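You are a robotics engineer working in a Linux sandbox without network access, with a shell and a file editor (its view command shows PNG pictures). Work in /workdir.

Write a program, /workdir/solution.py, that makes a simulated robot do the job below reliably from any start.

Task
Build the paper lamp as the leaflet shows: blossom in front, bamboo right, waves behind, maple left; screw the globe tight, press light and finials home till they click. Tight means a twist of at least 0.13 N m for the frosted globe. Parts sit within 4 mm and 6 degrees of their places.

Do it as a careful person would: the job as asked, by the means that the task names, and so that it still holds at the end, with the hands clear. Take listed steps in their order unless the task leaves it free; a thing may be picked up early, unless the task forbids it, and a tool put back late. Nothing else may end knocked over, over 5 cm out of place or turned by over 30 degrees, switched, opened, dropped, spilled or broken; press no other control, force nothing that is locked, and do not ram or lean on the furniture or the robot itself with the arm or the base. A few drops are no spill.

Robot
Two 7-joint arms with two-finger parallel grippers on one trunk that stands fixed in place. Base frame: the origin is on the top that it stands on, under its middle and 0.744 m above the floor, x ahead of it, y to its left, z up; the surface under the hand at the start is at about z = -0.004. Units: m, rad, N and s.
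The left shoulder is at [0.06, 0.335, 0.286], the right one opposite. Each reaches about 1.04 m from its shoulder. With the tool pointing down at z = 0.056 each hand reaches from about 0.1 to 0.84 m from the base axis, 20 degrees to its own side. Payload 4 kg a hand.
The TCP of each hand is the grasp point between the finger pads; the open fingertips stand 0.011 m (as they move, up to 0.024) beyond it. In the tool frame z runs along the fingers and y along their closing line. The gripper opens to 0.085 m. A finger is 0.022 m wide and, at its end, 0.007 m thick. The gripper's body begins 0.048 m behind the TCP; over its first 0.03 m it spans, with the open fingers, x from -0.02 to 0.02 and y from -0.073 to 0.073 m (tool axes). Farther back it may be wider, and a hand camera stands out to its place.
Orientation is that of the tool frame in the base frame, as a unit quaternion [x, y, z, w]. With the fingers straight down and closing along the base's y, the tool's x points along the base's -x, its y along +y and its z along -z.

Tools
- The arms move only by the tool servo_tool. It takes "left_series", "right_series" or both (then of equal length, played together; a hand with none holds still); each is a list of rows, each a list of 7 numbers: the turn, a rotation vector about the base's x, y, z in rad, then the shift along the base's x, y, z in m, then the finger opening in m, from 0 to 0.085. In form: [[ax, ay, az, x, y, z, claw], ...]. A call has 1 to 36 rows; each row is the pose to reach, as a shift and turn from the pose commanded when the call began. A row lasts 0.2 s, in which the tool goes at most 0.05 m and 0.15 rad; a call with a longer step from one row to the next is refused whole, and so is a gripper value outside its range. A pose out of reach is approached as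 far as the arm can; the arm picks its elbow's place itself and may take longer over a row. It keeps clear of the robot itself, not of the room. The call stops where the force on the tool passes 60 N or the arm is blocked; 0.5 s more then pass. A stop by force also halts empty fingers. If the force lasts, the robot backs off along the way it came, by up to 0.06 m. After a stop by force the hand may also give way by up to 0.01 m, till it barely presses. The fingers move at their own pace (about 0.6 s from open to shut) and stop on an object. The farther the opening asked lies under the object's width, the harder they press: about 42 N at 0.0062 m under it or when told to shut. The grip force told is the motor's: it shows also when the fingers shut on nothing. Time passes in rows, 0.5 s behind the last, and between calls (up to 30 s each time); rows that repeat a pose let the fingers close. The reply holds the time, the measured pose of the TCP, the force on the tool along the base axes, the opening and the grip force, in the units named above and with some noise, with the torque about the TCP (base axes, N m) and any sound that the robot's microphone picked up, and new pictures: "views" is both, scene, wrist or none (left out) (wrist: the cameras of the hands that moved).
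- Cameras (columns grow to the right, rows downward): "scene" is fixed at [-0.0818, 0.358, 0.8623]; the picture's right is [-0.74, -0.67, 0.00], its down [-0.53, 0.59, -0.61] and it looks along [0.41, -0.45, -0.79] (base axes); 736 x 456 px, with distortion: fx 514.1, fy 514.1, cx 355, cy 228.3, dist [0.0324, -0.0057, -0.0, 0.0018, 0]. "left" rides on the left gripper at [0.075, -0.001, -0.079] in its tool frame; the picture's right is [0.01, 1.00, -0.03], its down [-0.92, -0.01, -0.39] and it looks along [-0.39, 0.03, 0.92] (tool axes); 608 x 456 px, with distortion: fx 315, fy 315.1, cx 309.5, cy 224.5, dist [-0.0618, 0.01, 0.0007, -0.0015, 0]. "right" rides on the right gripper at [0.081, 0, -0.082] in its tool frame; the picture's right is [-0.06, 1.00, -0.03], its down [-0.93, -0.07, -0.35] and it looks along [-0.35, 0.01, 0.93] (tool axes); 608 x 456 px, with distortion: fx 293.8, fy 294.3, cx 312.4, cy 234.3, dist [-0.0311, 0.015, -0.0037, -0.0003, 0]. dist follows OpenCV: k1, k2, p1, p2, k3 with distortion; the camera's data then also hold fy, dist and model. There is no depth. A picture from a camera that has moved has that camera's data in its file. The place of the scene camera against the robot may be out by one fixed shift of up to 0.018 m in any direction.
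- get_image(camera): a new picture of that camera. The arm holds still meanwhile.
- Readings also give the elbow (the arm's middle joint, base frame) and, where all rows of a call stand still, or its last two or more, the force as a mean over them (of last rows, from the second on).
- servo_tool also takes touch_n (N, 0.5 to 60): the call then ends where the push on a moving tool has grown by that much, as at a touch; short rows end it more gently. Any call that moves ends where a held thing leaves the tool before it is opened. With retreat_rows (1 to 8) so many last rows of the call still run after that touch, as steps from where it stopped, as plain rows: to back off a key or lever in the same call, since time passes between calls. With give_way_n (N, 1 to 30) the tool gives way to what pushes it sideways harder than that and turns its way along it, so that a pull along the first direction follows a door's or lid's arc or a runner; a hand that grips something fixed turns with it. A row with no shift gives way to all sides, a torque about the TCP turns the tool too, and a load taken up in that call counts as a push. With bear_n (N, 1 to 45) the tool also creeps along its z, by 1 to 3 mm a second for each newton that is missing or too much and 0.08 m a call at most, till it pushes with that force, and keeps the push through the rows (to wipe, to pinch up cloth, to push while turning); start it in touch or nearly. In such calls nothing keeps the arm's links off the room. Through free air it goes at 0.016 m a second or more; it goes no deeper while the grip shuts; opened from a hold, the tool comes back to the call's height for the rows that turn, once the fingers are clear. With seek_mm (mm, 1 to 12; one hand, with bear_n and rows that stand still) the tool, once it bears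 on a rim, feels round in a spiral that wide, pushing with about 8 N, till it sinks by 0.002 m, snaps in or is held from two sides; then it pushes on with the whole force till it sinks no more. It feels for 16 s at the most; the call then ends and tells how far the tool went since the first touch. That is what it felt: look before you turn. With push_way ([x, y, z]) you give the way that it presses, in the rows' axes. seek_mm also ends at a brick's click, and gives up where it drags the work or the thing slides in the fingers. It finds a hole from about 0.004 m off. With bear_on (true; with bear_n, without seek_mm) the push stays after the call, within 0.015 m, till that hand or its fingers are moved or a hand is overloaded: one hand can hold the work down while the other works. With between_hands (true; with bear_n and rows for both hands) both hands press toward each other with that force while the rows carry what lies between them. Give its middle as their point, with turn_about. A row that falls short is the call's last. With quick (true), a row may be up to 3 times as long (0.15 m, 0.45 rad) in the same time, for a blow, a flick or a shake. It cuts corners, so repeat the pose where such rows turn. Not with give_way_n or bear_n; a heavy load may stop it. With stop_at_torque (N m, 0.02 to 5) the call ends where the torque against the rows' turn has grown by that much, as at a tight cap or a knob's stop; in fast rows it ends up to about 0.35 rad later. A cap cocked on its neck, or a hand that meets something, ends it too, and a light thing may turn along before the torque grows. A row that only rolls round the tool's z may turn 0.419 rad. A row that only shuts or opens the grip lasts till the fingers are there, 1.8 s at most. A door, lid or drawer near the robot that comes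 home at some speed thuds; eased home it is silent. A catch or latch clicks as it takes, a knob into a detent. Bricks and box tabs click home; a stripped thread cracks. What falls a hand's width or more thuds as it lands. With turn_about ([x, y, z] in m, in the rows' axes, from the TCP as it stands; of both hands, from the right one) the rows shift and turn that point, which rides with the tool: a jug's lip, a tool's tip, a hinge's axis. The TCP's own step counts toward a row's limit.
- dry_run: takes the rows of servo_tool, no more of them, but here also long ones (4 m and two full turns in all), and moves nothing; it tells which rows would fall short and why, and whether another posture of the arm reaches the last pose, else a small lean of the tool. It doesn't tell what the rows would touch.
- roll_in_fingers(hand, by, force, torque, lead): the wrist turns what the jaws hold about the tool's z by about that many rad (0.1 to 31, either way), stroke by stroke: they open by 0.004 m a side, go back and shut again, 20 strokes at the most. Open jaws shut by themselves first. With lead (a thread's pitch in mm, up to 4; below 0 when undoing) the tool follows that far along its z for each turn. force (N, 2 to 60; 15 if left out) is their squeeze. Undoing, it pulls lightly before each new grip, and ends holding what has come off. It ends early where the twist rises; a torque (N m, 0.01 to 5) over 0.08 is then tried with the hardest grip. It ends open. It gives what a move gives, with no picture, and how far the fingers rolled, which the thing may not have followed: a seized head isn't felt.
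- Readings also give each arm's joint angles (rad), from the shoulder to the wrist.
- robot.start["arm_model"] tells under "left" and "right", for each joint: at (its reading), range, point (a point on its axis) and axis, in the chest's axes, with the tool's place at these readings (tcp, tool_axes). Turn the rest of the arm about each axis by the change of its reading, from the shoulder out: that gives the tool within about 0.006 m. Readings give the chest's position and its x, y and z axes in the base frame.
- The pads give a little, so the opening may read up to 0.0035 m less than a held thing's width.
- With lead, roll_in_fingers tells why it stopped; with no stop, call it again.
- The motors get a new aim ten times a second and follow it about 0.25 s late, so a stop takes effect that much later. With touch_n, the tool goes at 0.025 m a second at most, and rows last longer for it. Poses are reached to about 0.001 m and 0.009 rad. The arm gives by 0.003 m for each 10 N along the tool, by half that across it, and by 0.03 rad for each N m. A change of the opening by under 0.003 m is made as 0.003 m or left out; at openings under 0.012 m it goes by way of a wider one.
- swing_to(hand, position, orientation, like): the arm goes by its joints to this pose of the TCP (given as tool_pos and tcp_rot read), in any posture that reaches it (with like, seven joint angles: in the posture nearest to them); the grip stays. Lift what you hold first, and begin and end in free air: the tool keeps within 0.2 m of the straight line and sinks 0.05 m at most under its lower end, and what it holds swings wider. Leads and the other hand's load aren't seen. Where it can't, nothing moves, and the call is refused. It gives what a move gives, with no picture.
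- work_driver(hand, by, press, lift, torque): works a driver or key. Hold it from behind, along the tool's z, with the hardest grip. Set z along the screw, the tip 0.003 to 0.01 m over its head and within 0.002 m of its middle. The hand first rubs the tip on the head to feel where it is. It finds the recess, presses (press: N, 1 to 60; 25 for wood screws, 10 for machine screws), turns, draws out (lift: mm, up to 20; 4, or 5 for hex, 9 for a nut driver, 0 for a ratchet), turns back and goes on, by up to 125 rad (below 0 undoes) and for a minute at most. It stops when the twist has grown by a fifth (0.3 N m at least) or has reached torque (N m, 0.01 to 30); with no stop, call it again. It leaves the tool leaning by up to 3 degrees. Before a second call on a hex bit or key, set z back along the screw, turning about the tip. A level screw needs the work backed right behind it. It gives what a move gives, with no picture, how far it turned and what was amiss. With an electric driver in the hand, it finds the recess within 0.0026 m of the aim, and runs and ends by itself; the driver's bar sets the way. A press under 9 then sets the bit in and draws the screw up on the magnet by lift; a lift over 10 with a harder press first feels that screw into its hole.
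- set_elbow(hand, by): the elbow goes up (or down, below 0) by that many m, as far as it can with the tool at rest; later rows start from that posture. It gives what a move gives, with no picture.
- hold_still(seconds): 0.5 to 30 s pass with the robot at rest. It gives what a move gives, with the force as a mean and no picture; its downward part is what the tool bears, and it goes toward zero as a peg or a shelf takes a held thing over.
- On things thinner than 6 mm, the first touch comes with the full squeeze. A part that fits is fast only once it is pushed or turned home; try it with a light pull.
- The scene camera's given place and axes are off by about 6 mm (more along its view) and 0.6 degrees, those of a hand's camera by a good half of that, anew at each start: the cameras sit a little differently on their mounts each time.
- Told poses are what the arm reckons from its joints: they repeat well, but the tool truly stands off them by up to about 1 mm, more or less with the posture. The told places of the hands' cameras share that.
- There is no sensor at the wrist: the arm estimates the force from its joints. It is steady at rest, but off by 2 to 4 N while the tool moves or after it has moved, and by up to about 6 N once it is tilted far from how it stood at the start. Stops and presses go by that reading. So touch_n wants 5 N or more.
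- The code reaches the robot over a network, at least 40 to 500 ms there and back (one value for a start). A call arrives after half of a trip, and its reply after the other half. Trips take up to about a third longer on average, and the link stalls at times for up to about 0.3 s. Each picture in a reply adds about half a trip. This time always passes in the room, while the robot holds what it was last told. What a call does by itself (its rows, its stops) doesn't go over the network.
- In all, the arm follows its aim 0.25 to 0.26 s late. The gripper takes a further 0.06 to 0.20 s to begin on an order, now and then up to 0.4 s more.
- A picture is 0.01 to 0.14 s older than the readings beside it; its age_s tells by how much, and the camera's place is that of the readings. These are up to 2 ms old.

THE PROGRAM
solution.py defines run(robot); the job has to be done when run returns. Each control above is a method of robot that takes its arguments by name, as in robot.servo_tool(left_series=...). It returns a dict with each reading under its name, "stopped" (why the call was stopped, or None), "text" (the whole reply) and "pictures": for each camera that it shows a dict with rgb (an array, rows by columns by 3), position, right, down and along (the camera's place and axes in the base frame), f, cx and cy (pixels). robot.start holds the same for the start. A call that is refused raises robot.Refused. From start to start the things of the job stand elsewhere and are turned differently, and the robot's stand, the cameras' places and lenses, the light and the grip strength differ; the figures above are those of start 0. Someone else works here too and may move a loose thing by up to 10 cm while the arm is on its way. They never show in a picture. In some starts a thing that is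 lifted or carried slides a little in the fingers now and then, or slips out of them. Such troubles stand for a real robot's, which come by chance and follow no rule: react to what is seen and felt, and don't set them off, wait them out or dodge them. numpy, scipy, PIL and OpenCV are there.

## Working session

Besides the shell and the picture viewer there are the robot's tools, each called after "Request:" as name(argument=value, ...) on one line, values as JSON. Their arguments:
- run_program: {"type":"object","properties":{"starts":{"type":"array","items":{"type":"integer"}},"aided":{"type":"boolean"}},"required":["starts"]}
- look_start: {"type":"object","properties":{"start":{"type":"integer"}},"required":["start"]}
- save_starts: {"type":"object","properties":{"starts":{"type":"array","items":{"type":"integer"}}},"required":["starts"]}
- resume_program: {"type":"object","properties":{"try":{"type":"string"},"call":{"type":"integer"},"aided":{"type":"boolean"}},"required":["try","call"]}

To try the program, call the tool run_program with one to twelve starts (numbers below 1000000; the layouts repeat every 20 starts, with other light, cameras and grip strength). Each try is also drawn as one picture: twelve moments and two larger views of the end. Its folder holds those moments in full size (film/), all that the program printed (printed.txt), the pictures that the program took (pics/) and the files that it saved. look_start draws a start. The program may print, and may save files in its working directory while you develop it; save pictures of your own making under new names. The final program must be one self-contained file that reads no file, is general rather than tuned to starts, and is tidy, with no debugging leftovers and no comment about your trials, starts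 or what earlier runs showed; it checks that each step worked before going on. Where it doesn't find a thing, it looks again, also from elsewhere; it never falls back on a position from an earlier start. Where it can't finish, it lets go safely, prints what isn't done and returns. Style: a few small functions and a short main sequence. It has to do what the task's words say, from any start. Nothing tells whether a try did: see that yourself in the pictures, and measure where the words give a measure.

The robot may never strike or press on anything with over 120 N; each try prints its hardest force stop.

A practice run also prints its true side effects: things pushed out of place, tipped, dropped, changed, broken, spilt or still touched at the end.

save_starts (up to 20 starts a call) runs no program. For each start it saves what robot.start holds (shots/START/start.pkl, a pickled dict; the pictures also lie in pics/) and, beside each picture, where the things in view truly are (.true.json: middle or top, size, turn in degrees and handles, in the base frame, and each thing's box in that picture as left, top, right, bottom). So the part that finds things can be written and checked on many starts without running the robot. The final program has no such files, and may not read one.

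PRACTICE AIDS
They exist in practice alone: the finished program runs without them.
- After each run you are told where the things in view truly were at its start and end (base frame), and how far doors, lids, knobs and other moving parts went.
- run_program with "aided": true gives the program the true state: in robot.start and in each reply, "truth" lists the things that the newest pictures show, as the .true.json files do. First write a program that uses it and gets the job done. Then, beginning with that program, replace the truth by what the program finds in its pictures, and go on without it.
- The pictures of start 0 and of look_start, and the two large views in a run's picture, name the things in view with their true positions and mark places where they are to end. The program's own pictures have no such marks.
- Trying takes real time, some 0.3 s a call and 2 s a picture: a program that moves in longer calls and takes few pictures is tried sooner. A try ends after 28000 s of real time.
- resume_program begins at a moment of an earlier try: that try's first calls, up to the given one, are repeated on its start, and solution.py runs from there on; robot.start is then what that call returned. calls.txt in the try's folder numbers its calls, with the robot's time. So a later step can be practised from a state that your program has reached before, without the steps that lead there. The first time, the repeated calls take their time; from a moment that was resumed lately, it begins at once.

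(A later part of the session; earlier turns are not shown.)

```bash
cd /workdir; wc -l dev/*.py solution.py
```

```text
    98 dev/a_arm.py
   269 dev/b_vis.py
   254 dev/c_parts.py
    12 dev/crop.py
   200 dev/d_arm.py
    17 dev/e1.py
    17 dev/e2.py
    28 dev/e3.py
    54 dev/e4.py
    23 dev/e5.py
    29 dev/e6.py
    11 dev/e7.py
    27 dev/e8.py
   323 dev/e_bench.py
    13 dev/ed.py
   439 dev/f_steps.py
    51 dev/geo.py
    37 dev/geo2.py
    90 dev/h.py
    17 dev/mont.py
    12 dev/moves.py
   191 dev/old_arm_e5.py
   168 dev/old_lib.py
     9 dev/path.py
    14 dev/side.py
    14 dev/sv.py
    17 dev/t_chain.py
    17 dev/t_conf.py
    16 dev/t_fin.py
    20 dev/t_find.py
    28 dev/t_frame.py
    23 dev/t_hue.py
    22 dev/t_lamp.py
    13 dev/t_maps.py
    14 dev/t_marg.py
    24 dev/t_plan.py
    17 dev/t_refit.py
     8 dev/t_show.py
    16 dev/t_slide.py
    16 dev/t_stat.py
    16 dev/t_surv.py
    10 dev/t_tmp.py
    16 dev/t_white.py
    43 dev/t_yaw.py
    16 dev/t_yaw0.py
     5 dev/tt.py
    89 dev/x_dbg.py
    44 dev/xlib.py
  1673 solution.py
  4580 total
```

```bash
cd /workdir/dev; cat f_steps.py
```

```text
# ---------------------------------------------------------------- taking and putting

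TIGHT = 0.13
# Each further try at putting a part aims off by so much (mm, in the tool's frame).
AIMS = [(0, 0, 0), (1.3, 0, 0), (0.3, 1.3, 0), (0.3, -1.3, 0), (-1.3, 0, 0)]


def held(arm):
    return arm.tool @ arm.load.pose


def carry(arm, pose, step=0.04, **options):
    return arm.move(pose @ arm.load.pose.inv, step, **options)


def check_load(arm, views):
    shift = slide(arm.load, views)
    log("  load", arm.load.kind.name, shift * 1000, dbg_err(Part(arm.load.kind, held(arm))))  #dbg
    if length(shift) > 0.0018:
        arm.load.pose += shift


def confirm(bench, part, views):
    """The pose of a loose part in the views; where it is gone or lies differently, the step has to begin anew."""
    seen = bench.refit(part, views)
    newest = fit(seen, views[-1:], (0.002, 0.002, 0.001, 0, 0, 0.05), bench.others(part))
    if seen.score < 0.2 or newest.score < 0.11:
        if part.just_seen:
            return part.pose
        bench.loose.remove(part)
        raise Lost(f"the {part.kind.name} was not where it had been", part.kind, part.middle)
    if length(seen.pose.R[:, 2] - part.pose.R[:, 2]) > 0.4 or length((seen.middle - part.middle)[:2]) > 0.008:
        part.pose = seen.pose
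        raise Mishap(f"the {part.kind.name} lies differently")
    return min(spins(seen.pose, part.kind.period or 0.01), key=lambda pose: np.abs(pose.R - part.pose.R).sum())


def risen(before, after):
    """How far the holder round a held post's foot has risen from one view to the other."""
    def relief(view, points):
        tone, *around = np.log([view.colours(points + aside).sum(1) for aside in [0, *circle(0.004, 0, n=4)]])
        return tone - np.mean(around, 0)

    foot, heights = before.load[0].pose.p, np.arange(0, 0.027, 0.001)
    patch = ground(foot, (0.035, 0.035), 0.001, foot[2] + 0.018).reshape(-1, 3)
    patch = patch[np.all([view.shows(patch + aside) for view in (before, after) for aside in circle(0.006, 0, n=4)], 0)]
    if len(patch) < 100:
        return 0
    match = np.corrcoef([relief(before, patch)] + [relief(after, patch + UP * h) for h in heights])[0, 1:]
    log("  risen", match[::3], len(patch))  #dbg
    return heights[np.argmax(match - 10 * heights)]


def draw_out(bench, arm):
    """Lifts a post out of its holder; where the tray clings to it, it goes back down and comes up with a wiggle."""
    before, sway = arm.look(), vec(0, 0, 0.025, 0.0012, 0.0012)
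    for wiggle in (0, 1, 1.5):
        arm.rows([(*(sway * wiggle * side), 0.0015 * i) for i, side in enumerate([1, 1, -1, -1] * 4 + [0, 0])])
        if risen(before, arm.look()) < 0.006:
            return
        log("RETRY tray clings")  #dbg
        arm.move(before.tool, 0.003, touch_n=8)
    raise Lost("the post stuck in its holder", arm.load.kind, let_go(bench, arm).p)


def take(bench, part, way):
    """Grips a loose part as planned, checking on it on the way down, and lifts it."""
    arm, grip, part.pose = way.arm, way.grip, way.start
    stands = [part.pose @ grip.tool @ Pose((0, side, -0.12)) for side in (-0.05, 0.05)]
    ambiguous = part.kind.name == "finial" and not (part.upright and stands[0].R[2, 2] < -0.95)
    views = bench.look_round(arm, part.middle, 0.2, [(1.1, 0, 0), (3.1, 0, 0), (5.1, 0, 0)]) if ambiguous else []
    views += bench.look_from(arm, sorted(stands, key=lambda stand: length(stand.p - arm.tool.p)), OPEN)
    if len(views) < 2:
        views += bench.look_from(arm, [part.pose @ grip.tool], OPEN)
    confirm(bench, part, views)
    tool = part.pose @ grip.tool
    bench.travel(arm, arm.above(tool, tool.p[2] + 0.04), grip.width + SLACK)
    part.pose = confirm(bench, part, views + [arm.look()])
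    tool = part.pose @ grip.tool
    arm.move(arm.above(tool, tool.p[2] + 0.035))
    bench.loose.remove(part)
    if arm.move(tool + UP * -0.006 * (part.kind.name == "flat slat"), 0.004, touch_n=8):
        if arm.tool.p[2] > tool.p[2] + 0.005:
            raise Lost(f"the fingers met something beside the {part.kind.name}", part.kind, part.middle)
        arm.move(arm.tool + UP * 0.002)
    seat = arm.tool.inv(tool.p) * (1, 0, 1)
    # A post's first grip may wedge it in its holder; letting go once frees it.
    for opening in (0, grip.width + 0.006, 0) if part.kind.name == "post" else (0,):
        arm.fingers(opening)
    log("  grip", float(arm.width), (arm.tool.p - tool.p) * 1000, arm.force)  #dbg
    if abs(arm.width - grip.width) > 0.003:
        arm.look()  #dbg
        arm.fingers(grip.width + SLACK)
        raise Lost(f"the fingers missed the {part.kind.name}", part.kind, part.middle)
    arm.load, arm.source = Part(part.kind, grip.tool.inv + seat), part
    if part.kind.name == "post":
        draw_out(bench, arm)
    arm.move(arm.tool + UP * 0.025, 0.008)
    arm.rise(bench.clear_height(arm))


def let_go(bench, arm):
    """Opens the fingers and lifts the hand clear; gives the pose in which the part was left."""
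    pose, arm.load = held(arm), None
    arm.fingers(arm.width + SLACK)
    arm.move(arm.tool + UP * 0.03, 0.01)
    arm.rise(bench.clear_height(arm))
    return pose


def set_down(bench, arm, pose):
    bench.travel(arm, pose @ arm.load.pose.inv + UP * 0.025)
    check_load(arm, [arm.look()])
    carry(arm, pose + UP * -0.015, 0.002, touch_n=6)
    part = arm.source
    part.pose, part.just_seen = let_go(bench, arm), False
    part.pose += UP * max(0, bench.base.pose.p[2] - part.corners[:, 2].min())
    bench.loose.append(part)


def pick_up(bench, part, way):
    """Takes a part, and remembers a grip that failed or a find that proved false."""
    log("PLAN", part.kind.name, part.middle, way.cost, way.arm.side, way.grip.tool.R[:, 2], way.grip.cost, "->", way.end.p)  #dbg
    try:
        take(bench, part, way)
    except Mishap as mishap:
        bench.failed_at.append(way.start @ way.grip.tool)
        if isinstance(mishap, Lost) and (part.just_seen or part.score < SURE):
            bench.ghosts.append(part.middle)
        raise


def fetch(bench, parts, goal):
    """Takes the handiest of the parts in a grip that suits the goal; gives the arm and the goal as that grip turns it."""
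    way, part = min(((plan_next(bench, part, goal), part) for part in parts), key=lambda choice: choice[0].cost)
    for _ in range(5):
        if way.arm is None:
            break
        pick_up(bench, part, way)
        if np.allclose(way.end.p, goal.p):
            return way.arm, goal.inv @ way.end
        set_down(bench, way.arm, way.end)
        way = plan_next(bench, part, goal)
    raise Mishap(f"no hand can get at the {part.kind.name}")


def unblock_slats(bench):
    """Moves aside the slats that the lamp's posts would shut in, the worst first."""
    for slat in sorted(bench.spare("slat"), key=lambda slat: -plan_ahead(bench, slat)[0]):
        gain, way = plan_ahead(bench, slat)
        if gain < 15:
            return
        pick_up(bench, slat, way)
        set_down(bench, way.arm, way.end)


def stand_up(bench, flat):
    """Picks a slat off its face by one end, passes it to the other hand and stands it on a free spot."""
    kind, maps, meeting = bench.kinds["slat"], bench.heights(flat), vec(0.4, 0, 0.32)
    way = plan(bench, flat, spins(Pose(meeting), np.pi), maps, 0.3)
    if way.arm is None:
        raise Mishap("no hand can get at the fallen slat")
    giver, taker = sorted(bench.arms, key=lambda arm: arm is not way.arm)
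    slant = turn(X * giver.sign * np.pi / 4)
    pick_up(bench, flat, way)
    bench.travel(giver, Pose(meeting, slant.T @ way.end.R) @ giver.load.pose.inv)
    slat = Part(kind, Pose(held(giver)(flat.kind.middle), slant) @ Pose(-kind.middle))
    grip = max((g for g in grips(kind) if g.tool.R[2, 2] < -0.999), key=lambda g: length(slat.pose(g.tool.p) - giver.tool.p))
    tool, spots = slat.pose @ grip.tool, bench.free_spots(maps[1], kind.shape.size[0] / 2)
    _, slat.pose = best_hold(bench, taker, kind, resting(kind, spots), grip, maps)
    if slat.pose is None:
        raise Mishap("there is no room to stand the fallen slat")
    bench.parked = []
    taker.travel(tool @ Pose(UP * -0.1), meeting[2], 0.025)
    taker.move(tool, 0.01)
    taker.fingers(0)
    giver.load = None
    giver.fingers(giver.width + SLACK)
    giver.move(giver.tool @ Pose(UP * -0.1), 0.02)
    taker.load, taker.source = Part(kind, grip.tool.inv), slat
    set_down(bench, taker, slat.pose)


def sight(bench, arm, entry):
    """Brings the load to just over its entry (a pose on the base), with two looks at it and at the lamp."""
    tool = bench.base.pose @ entry @ arm.load.pose.inv + UP * 0.08
    views = bench.look_from(arm, [tool + -0.035 * unit(tool.R[:, 0] * (1, 1, 0))]) or bench.look_from(arm, [tool])
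    bench.check_lamp(views)
    bench.travel(arm, bench.base.pose @ entry @ arm.load.pose.inv + UP * 0.022)
    views.append(arm.look())
    bench.check_lamp(views)
    check_load(arm, views)
    arm.clicked = False
    return views


def pin(bench, views, corner):
    """Where the foot of a post's pin is."""
    post = bench.built["post", corner]
    part = Part(bench.kinds["pin"], post.pose @ Pose(bench.mm(0, 0, 152)))
    seen = fit(part, views, (0.002, 0.002, 0.0005, 0, 0, 0), bench.others(post), (8, 4, 2, 1.5))
    log("  pin", corner, seen.score, (seen.pose.p - part.pose.p) * 1000)  #dbg
    return (seen if seen.score > 0.28 else part).pose.p


def short_of(arm, goal):
    return held(arm).p[2] - goal.p[2]


def sink(arm, goal, depth):
    """Lowers the load into a fit that is so deep; where it lands on the rim, it is lifted and tried along a spiral."""
    rim = depth
    carry(arm, goal + UP * (rim + 0.008), 0.01)
    for i in range(16):
        aim = goal + turn(UP * 2.4 * i) @ X * 0.00075 * np.sqrt(i + (i > 0))
        if i:
            arm.play([arm.tool + UP * 0.003] + [(aim + UP * (rim + 0.004)) @ arm.load.pose.inv] * 2)
        carry(arm, aim + UP * (rim - 0.007), 0.002, touch_n=6)
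        rim = max(rim, short_of(arm, goal))
        log("  sink", i, (aim.p - goal.p)[:2] * 1000, (held(arm).p - goal.p - UP * depth) * 1000)  #dbg
        if short_of(arm, goal) < rim - 0.0035:
            return
    raise Mishap(f"the {arm.load.kind.name} did not go in")


def lower(arm, goal, leeway):
    """Straight down till the load bears, which it should within a leeway of the goal."""
    arm.move(arm.tool + UP * (-short_of(arm, goal) - 0.008), 0.004, touch_n=10)
    log("  lower", (held(arm).p - goal.p) * 1000)  #dbg
    if not -0.005 < short_of(arm, goal) < leeway:
        raise Mishap(f"the {arm.load.kind.name} did not bear where it should")


def press_home(bench, part):
    """Where a part has not clicked in the grip, presses on its top with the shut fingers till it does."""
    arm, yaw = part.put_by
    for force in (36, 45, 45):
        if not arm.clicked:
            over = Pose(part.pose(2 * part.kind.middle) + UP * (fingertip(0) + 0.02), down(yaw))
            arm.fingers(0)
            bench.travel(arm, over)
            arm.move(over + UP * -0.025, 0.003, touch_n=8)
            arm.press(force)
            arm.rise(bench.clear_height(arm))
    if not arm.clicked:
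        raise Stuck(f"the {part.kind.name} did not click home")


def put_light(bench, arm, place):
    sight(bench, arm, place + bench.mm(0, 0, 20))
    sink(arm, bench.base.pose @ place, 0.02 * bench.scale)
    lower(arm, bench.base.pose @ place, 0.017)
    arm.press(25)


def twist(arm, force):
    """Turns the load a little while pressing on it; gives the twist that it took, felt as the fingers let go."""
    arm.fingers(0)
    arm.rows([(0, 0, -0.03 * max(0, i), 0, 0, 0) for i in range(-6, 5)], bear_n=force, push_way=[0, 0, -1])
    moment = arm.moment[2]
    arm.fingers(arm.width + SLACK)
    log("  twist", force, moment - arm.moment[2])  #dbg
    return moment - arm.moment[2]


def put_globe(bench, arm, place):
    sight(bench, arm, place + bench.mm(0, 0, 11))
    sink(arm, bench.base.pose @ place, 0.0115 * bench.scale)


def screw_tight(arm):
    """Screws the globe tight, with a margin; pressing keeps the light from turning along in its seat."""
    arm.call("roll_in_fingers", by=15, lead=1.5, torque=0.08)
    for margin in (0.11, 0.06, 0.03, 0.015):
        arm.call("roll_in_fingers", by=9, lead=1.5, torque=0.08)
        if any(twist(arm, force) > TIGHT + margin for force in (8, 22, 36)):
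            return
    arm.load = None
    raise Stuck("the globe did not come tight")


def put_post(bench, arm, place):
    sight(bench, arm, place + bench.mm(0, 0, 20))
    sink(arm, bench.base.pose @ place, 0.02 * bench.scale)
    lower(arm, bench.base.pose @ place, 0.006)


def put_board(bench, arm, place):
    """Slides a slat or panel down its grooves; one corner goes in first, which gives the other more room."""
    top = bench.mm(162)[0] - place.p[2]
    views = sight(bench, arm, place + UP * (top + 0.005))
    goal = bench.base.pose @ place
    ends = goal([bench.mm(x, 0, 0) + UP * top for x in (-50, 50)])
    near, far = sorted(ends, key=lambda end: length(end - views[-1].camera.p))
    along = unit((near - far) * (1, 1, 0))
    half = arm.load.shape.size[0] / 2
    corner = Pose(near - along * (0.05 * bench.scale - half))
    tilted = corner @ Pose(R=turn(np.cross(UP, along) * 0.09)) @ Pose(-along * half, goal.R)
    level = corner @ Pose(-along * half, goal.R)
    carry(arm, tilted + (UP * 0.004 - along * 0.0013), 0.01)
    path = [tilted + (UP * -0.005 - along * 0.0013), tilted + (UP * -0.005 + along * 0.0021),
            level + (UP * -0.005 + along * 0.0021), level + UP * -0.006, level + UP * -0.02]
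    tools = [arm.tool] + [pose @ arm.load.pose.inv for pose in path]
    stopped = arm.play([pose for a, b in zip(tools, tools[1:]) for pose in line(a, b, 0.0015)], touch_n=7)
    log("  board", stopped, (held(arm).p - level.p) * 1000)  #dbg
    if stopped:
        raise Mishap(f"the {arm.load.kind.name} caught on a post")
    depth = min(top + 0.002, arm.tool.p[2] - held(arm).p[2] + 0.076 - 0.02 * bench.scale)
    carry(arm, level + UP * -depth, 0.005, touch_n=12)
    log("  board", depth, (held(arm).p - level.p) * 1000)  #dbg
    if arm.load.kind.name == "panel":
        lower(arm, goal, 0.007)


def put_frame(bench, arm, place):
    views = sight(bench, arm, place + bench.mm(0, 0, 20))
    pins = bench.base.pose.inv([pin(bench, views[:1], i) for i in range(4)])
    yaw = np.mean([a * p[1] - b * p[0] for (a, b), p in zip(CORNERS, pins)]) / (0.1 * bench.scale)
    goal = bench.base.pose @ Pose(pins.mean(0), turn(UP * yaw) @ place.R)
    sink(arm, goal, 0.02 * bench.scale)
    lower(arm, goal, 0.009)


def put_finial(bench, arm, place):
    sight(bench, arm, place + bench.mm(0, 0, 12))
    sink(arm, bench.base.pose @ place, 0.0095 * bench.scale)
    lower(arm, bench.base.pose @ place, 0.0055)
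    arm.press(25)


def leaflet():
    """The steps in their order: part, slot, place on the base (mm, and quarter turns), and how it is put there."""
    sides = {"blossom": (-50, 0, 1), "bamboo": (0, -50, 0), "waves": (50, 0, 1), "maple": (0, 50, 0)}
    yield "light", 0, (0, 0, 10, 0), put_light
    yield "globe", 0, (0, 0, 56, 0), put_globe
    yield from (("post", i, (50 * a, 50 * b, 10, 0), put_post) for i, (a, b) in enumerate(CORNERS))
    for name, z in (("slat", 30), ("panel", 62)):
        yield from ((name, side, (x, y, z, quarters), put_board) for side, (x, y, quarters) in sides.items())
    yield "frame", 0, (0, 0, 163.3, 1), put_frame
    yield from (("finial", i, (50 * a, 50 * b, 171, 0), put_finial) for i, (a, b) in enumerate(CORNERS))


def panels_with(bench, picture):
    """The loose panel, if any, that gets this picture when all are matched to the pictures by their inks."""
    panels = bench.spare("panel")
    names = [name for name in INKS if ("panel", name) not in bench.built]

    def mismatch(order):
        return sum(min(wrap(INKS[name] - np.degrees(np.arctan2(*panel.ink[::-1])), 360)**2, 45**2)
                   for name, panel in zip(order, panels))

    order = min(itertools.permutations(names), key=mismatch)
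    return [panel for name, panel in zip(order, panels) if name == picture]


def inspect(bench, arm, part):
    """Whether a look from aside shows the part in its place."""
    inward = (bench.base.pose.p - part.pose.p) @ arm.tool.R[:, 1]
    views = [arm.look()] + bench.look_from(arm, [arm.tool @ Pose(Y * np.copysign(0.08, inward))])
    bench.check_lamp(views)
    dbg_built(bench, views, part)  #dbg
    return fit(part, views, (0.001, 0.001, 0.001, 0.002, 0.002, 0.002), bench.others(part), (3, 2)).score > 0.1


def build(bench, name, slot, where, put):
    kind, place = bench.kinds[name], Pose(bench.mm(*where[:3]), turn(UP * where[3] * np.pi / 2))
    if name == "slat" and bench.spare("flat slat") and not bench.spare("slat"):
        stand_up(bench, bench.spare("flat slat")[0])
    parts = panels_with(bench, slot) if name == "panel" else bench.spare(name)
    if not parts:
        raise Lost(f"the {name} was not found", kind, bench.base.pose.p)
    if (name, slot) == ("post", 0):
        unblock_slats(bench)
    arm, spin = fetch(bench, parts, bench.base.pose @ place + UP * (0.07 if name == "slat" else 0.004))
    aims = AIMS if put is put_board else AIMS[:2]
    for aim in aims:
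        try:
            put(bench, arm, place @ Pose(R=spin.R) @ Pose(aim @ arm.load.pose.R * (0.001, 0.001, 0)))
            break
        except Mishap as trouble:
            log("RETRY", trouble)  #dbg
            if not arm.load or aim is aims[-1]:
                raise trouble
    if name == "globe":
        screw_tight(arm)
    let_go(bench, arm)
    part = bench.built[name, slot] = Part(kind, bench.base.pose @ place)
    part.put_by = arm, yaw_and_lean(arm.tool.R)[0]
    if not inspect(bench, arm, part) and bench.search(kind, part.middle, SURE):
        del bench.built[name, slot]
        raise Mishap(f"the {name} did not stay in its place")


def put_back(bench):
    for arm in bench.arms:
        if arm.load:
            set_down(bench, arm, arm.source.pose)


def do_step(bench, step):
    """Does a step of the leaflet, beginning anew after each mishap."""
    trouble, bench.failed_at = None, []
    for _ in range(6):
        try:
            log("STEP", step[:2])  #dbg
            put_back(bench)
            if isinstance(trouble, Lost):
                bench.search(trouble.kind, trouble.point)
            if step[:2] not in bench.built:
                build(bench, *step)
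            if step[0] in ("light", "finial"):
                press_home(bench, bench.built[step[:2]])
            return
        except Mishap as mishap:
            log("MISHAP", mishap)  #dbg
            dbg_slip(bench, mishap)  #dbg
            trouble = mishap
            bench.failed_at += [arm.tool for arm in bench.arms]
    raise trouble


def run(robot):
    bench, steps = Bench(robot), list(leaflet())
    try:
        dbg_resume(bench, steps)  #dbg
        bench.survey()
        while steps:
            dbg_state(bench, steps)  #dbg
            do_step(bench, steps[0])
            steps.pop(0)
    except (Mishap, Stuck, robot.Refused) as trouble:
        print(f"Stopped: {trouble}. Not done:", ", ".join(f"{name} ({slot})" for name, slot, *_ in steps))
    for finish in (put_back, Bench.clear_hands):
        try:
            finish(bench)
        except (Mishap, robot.Refused) as trouble:
            print(f"While clearing up: {trouble}.")
```

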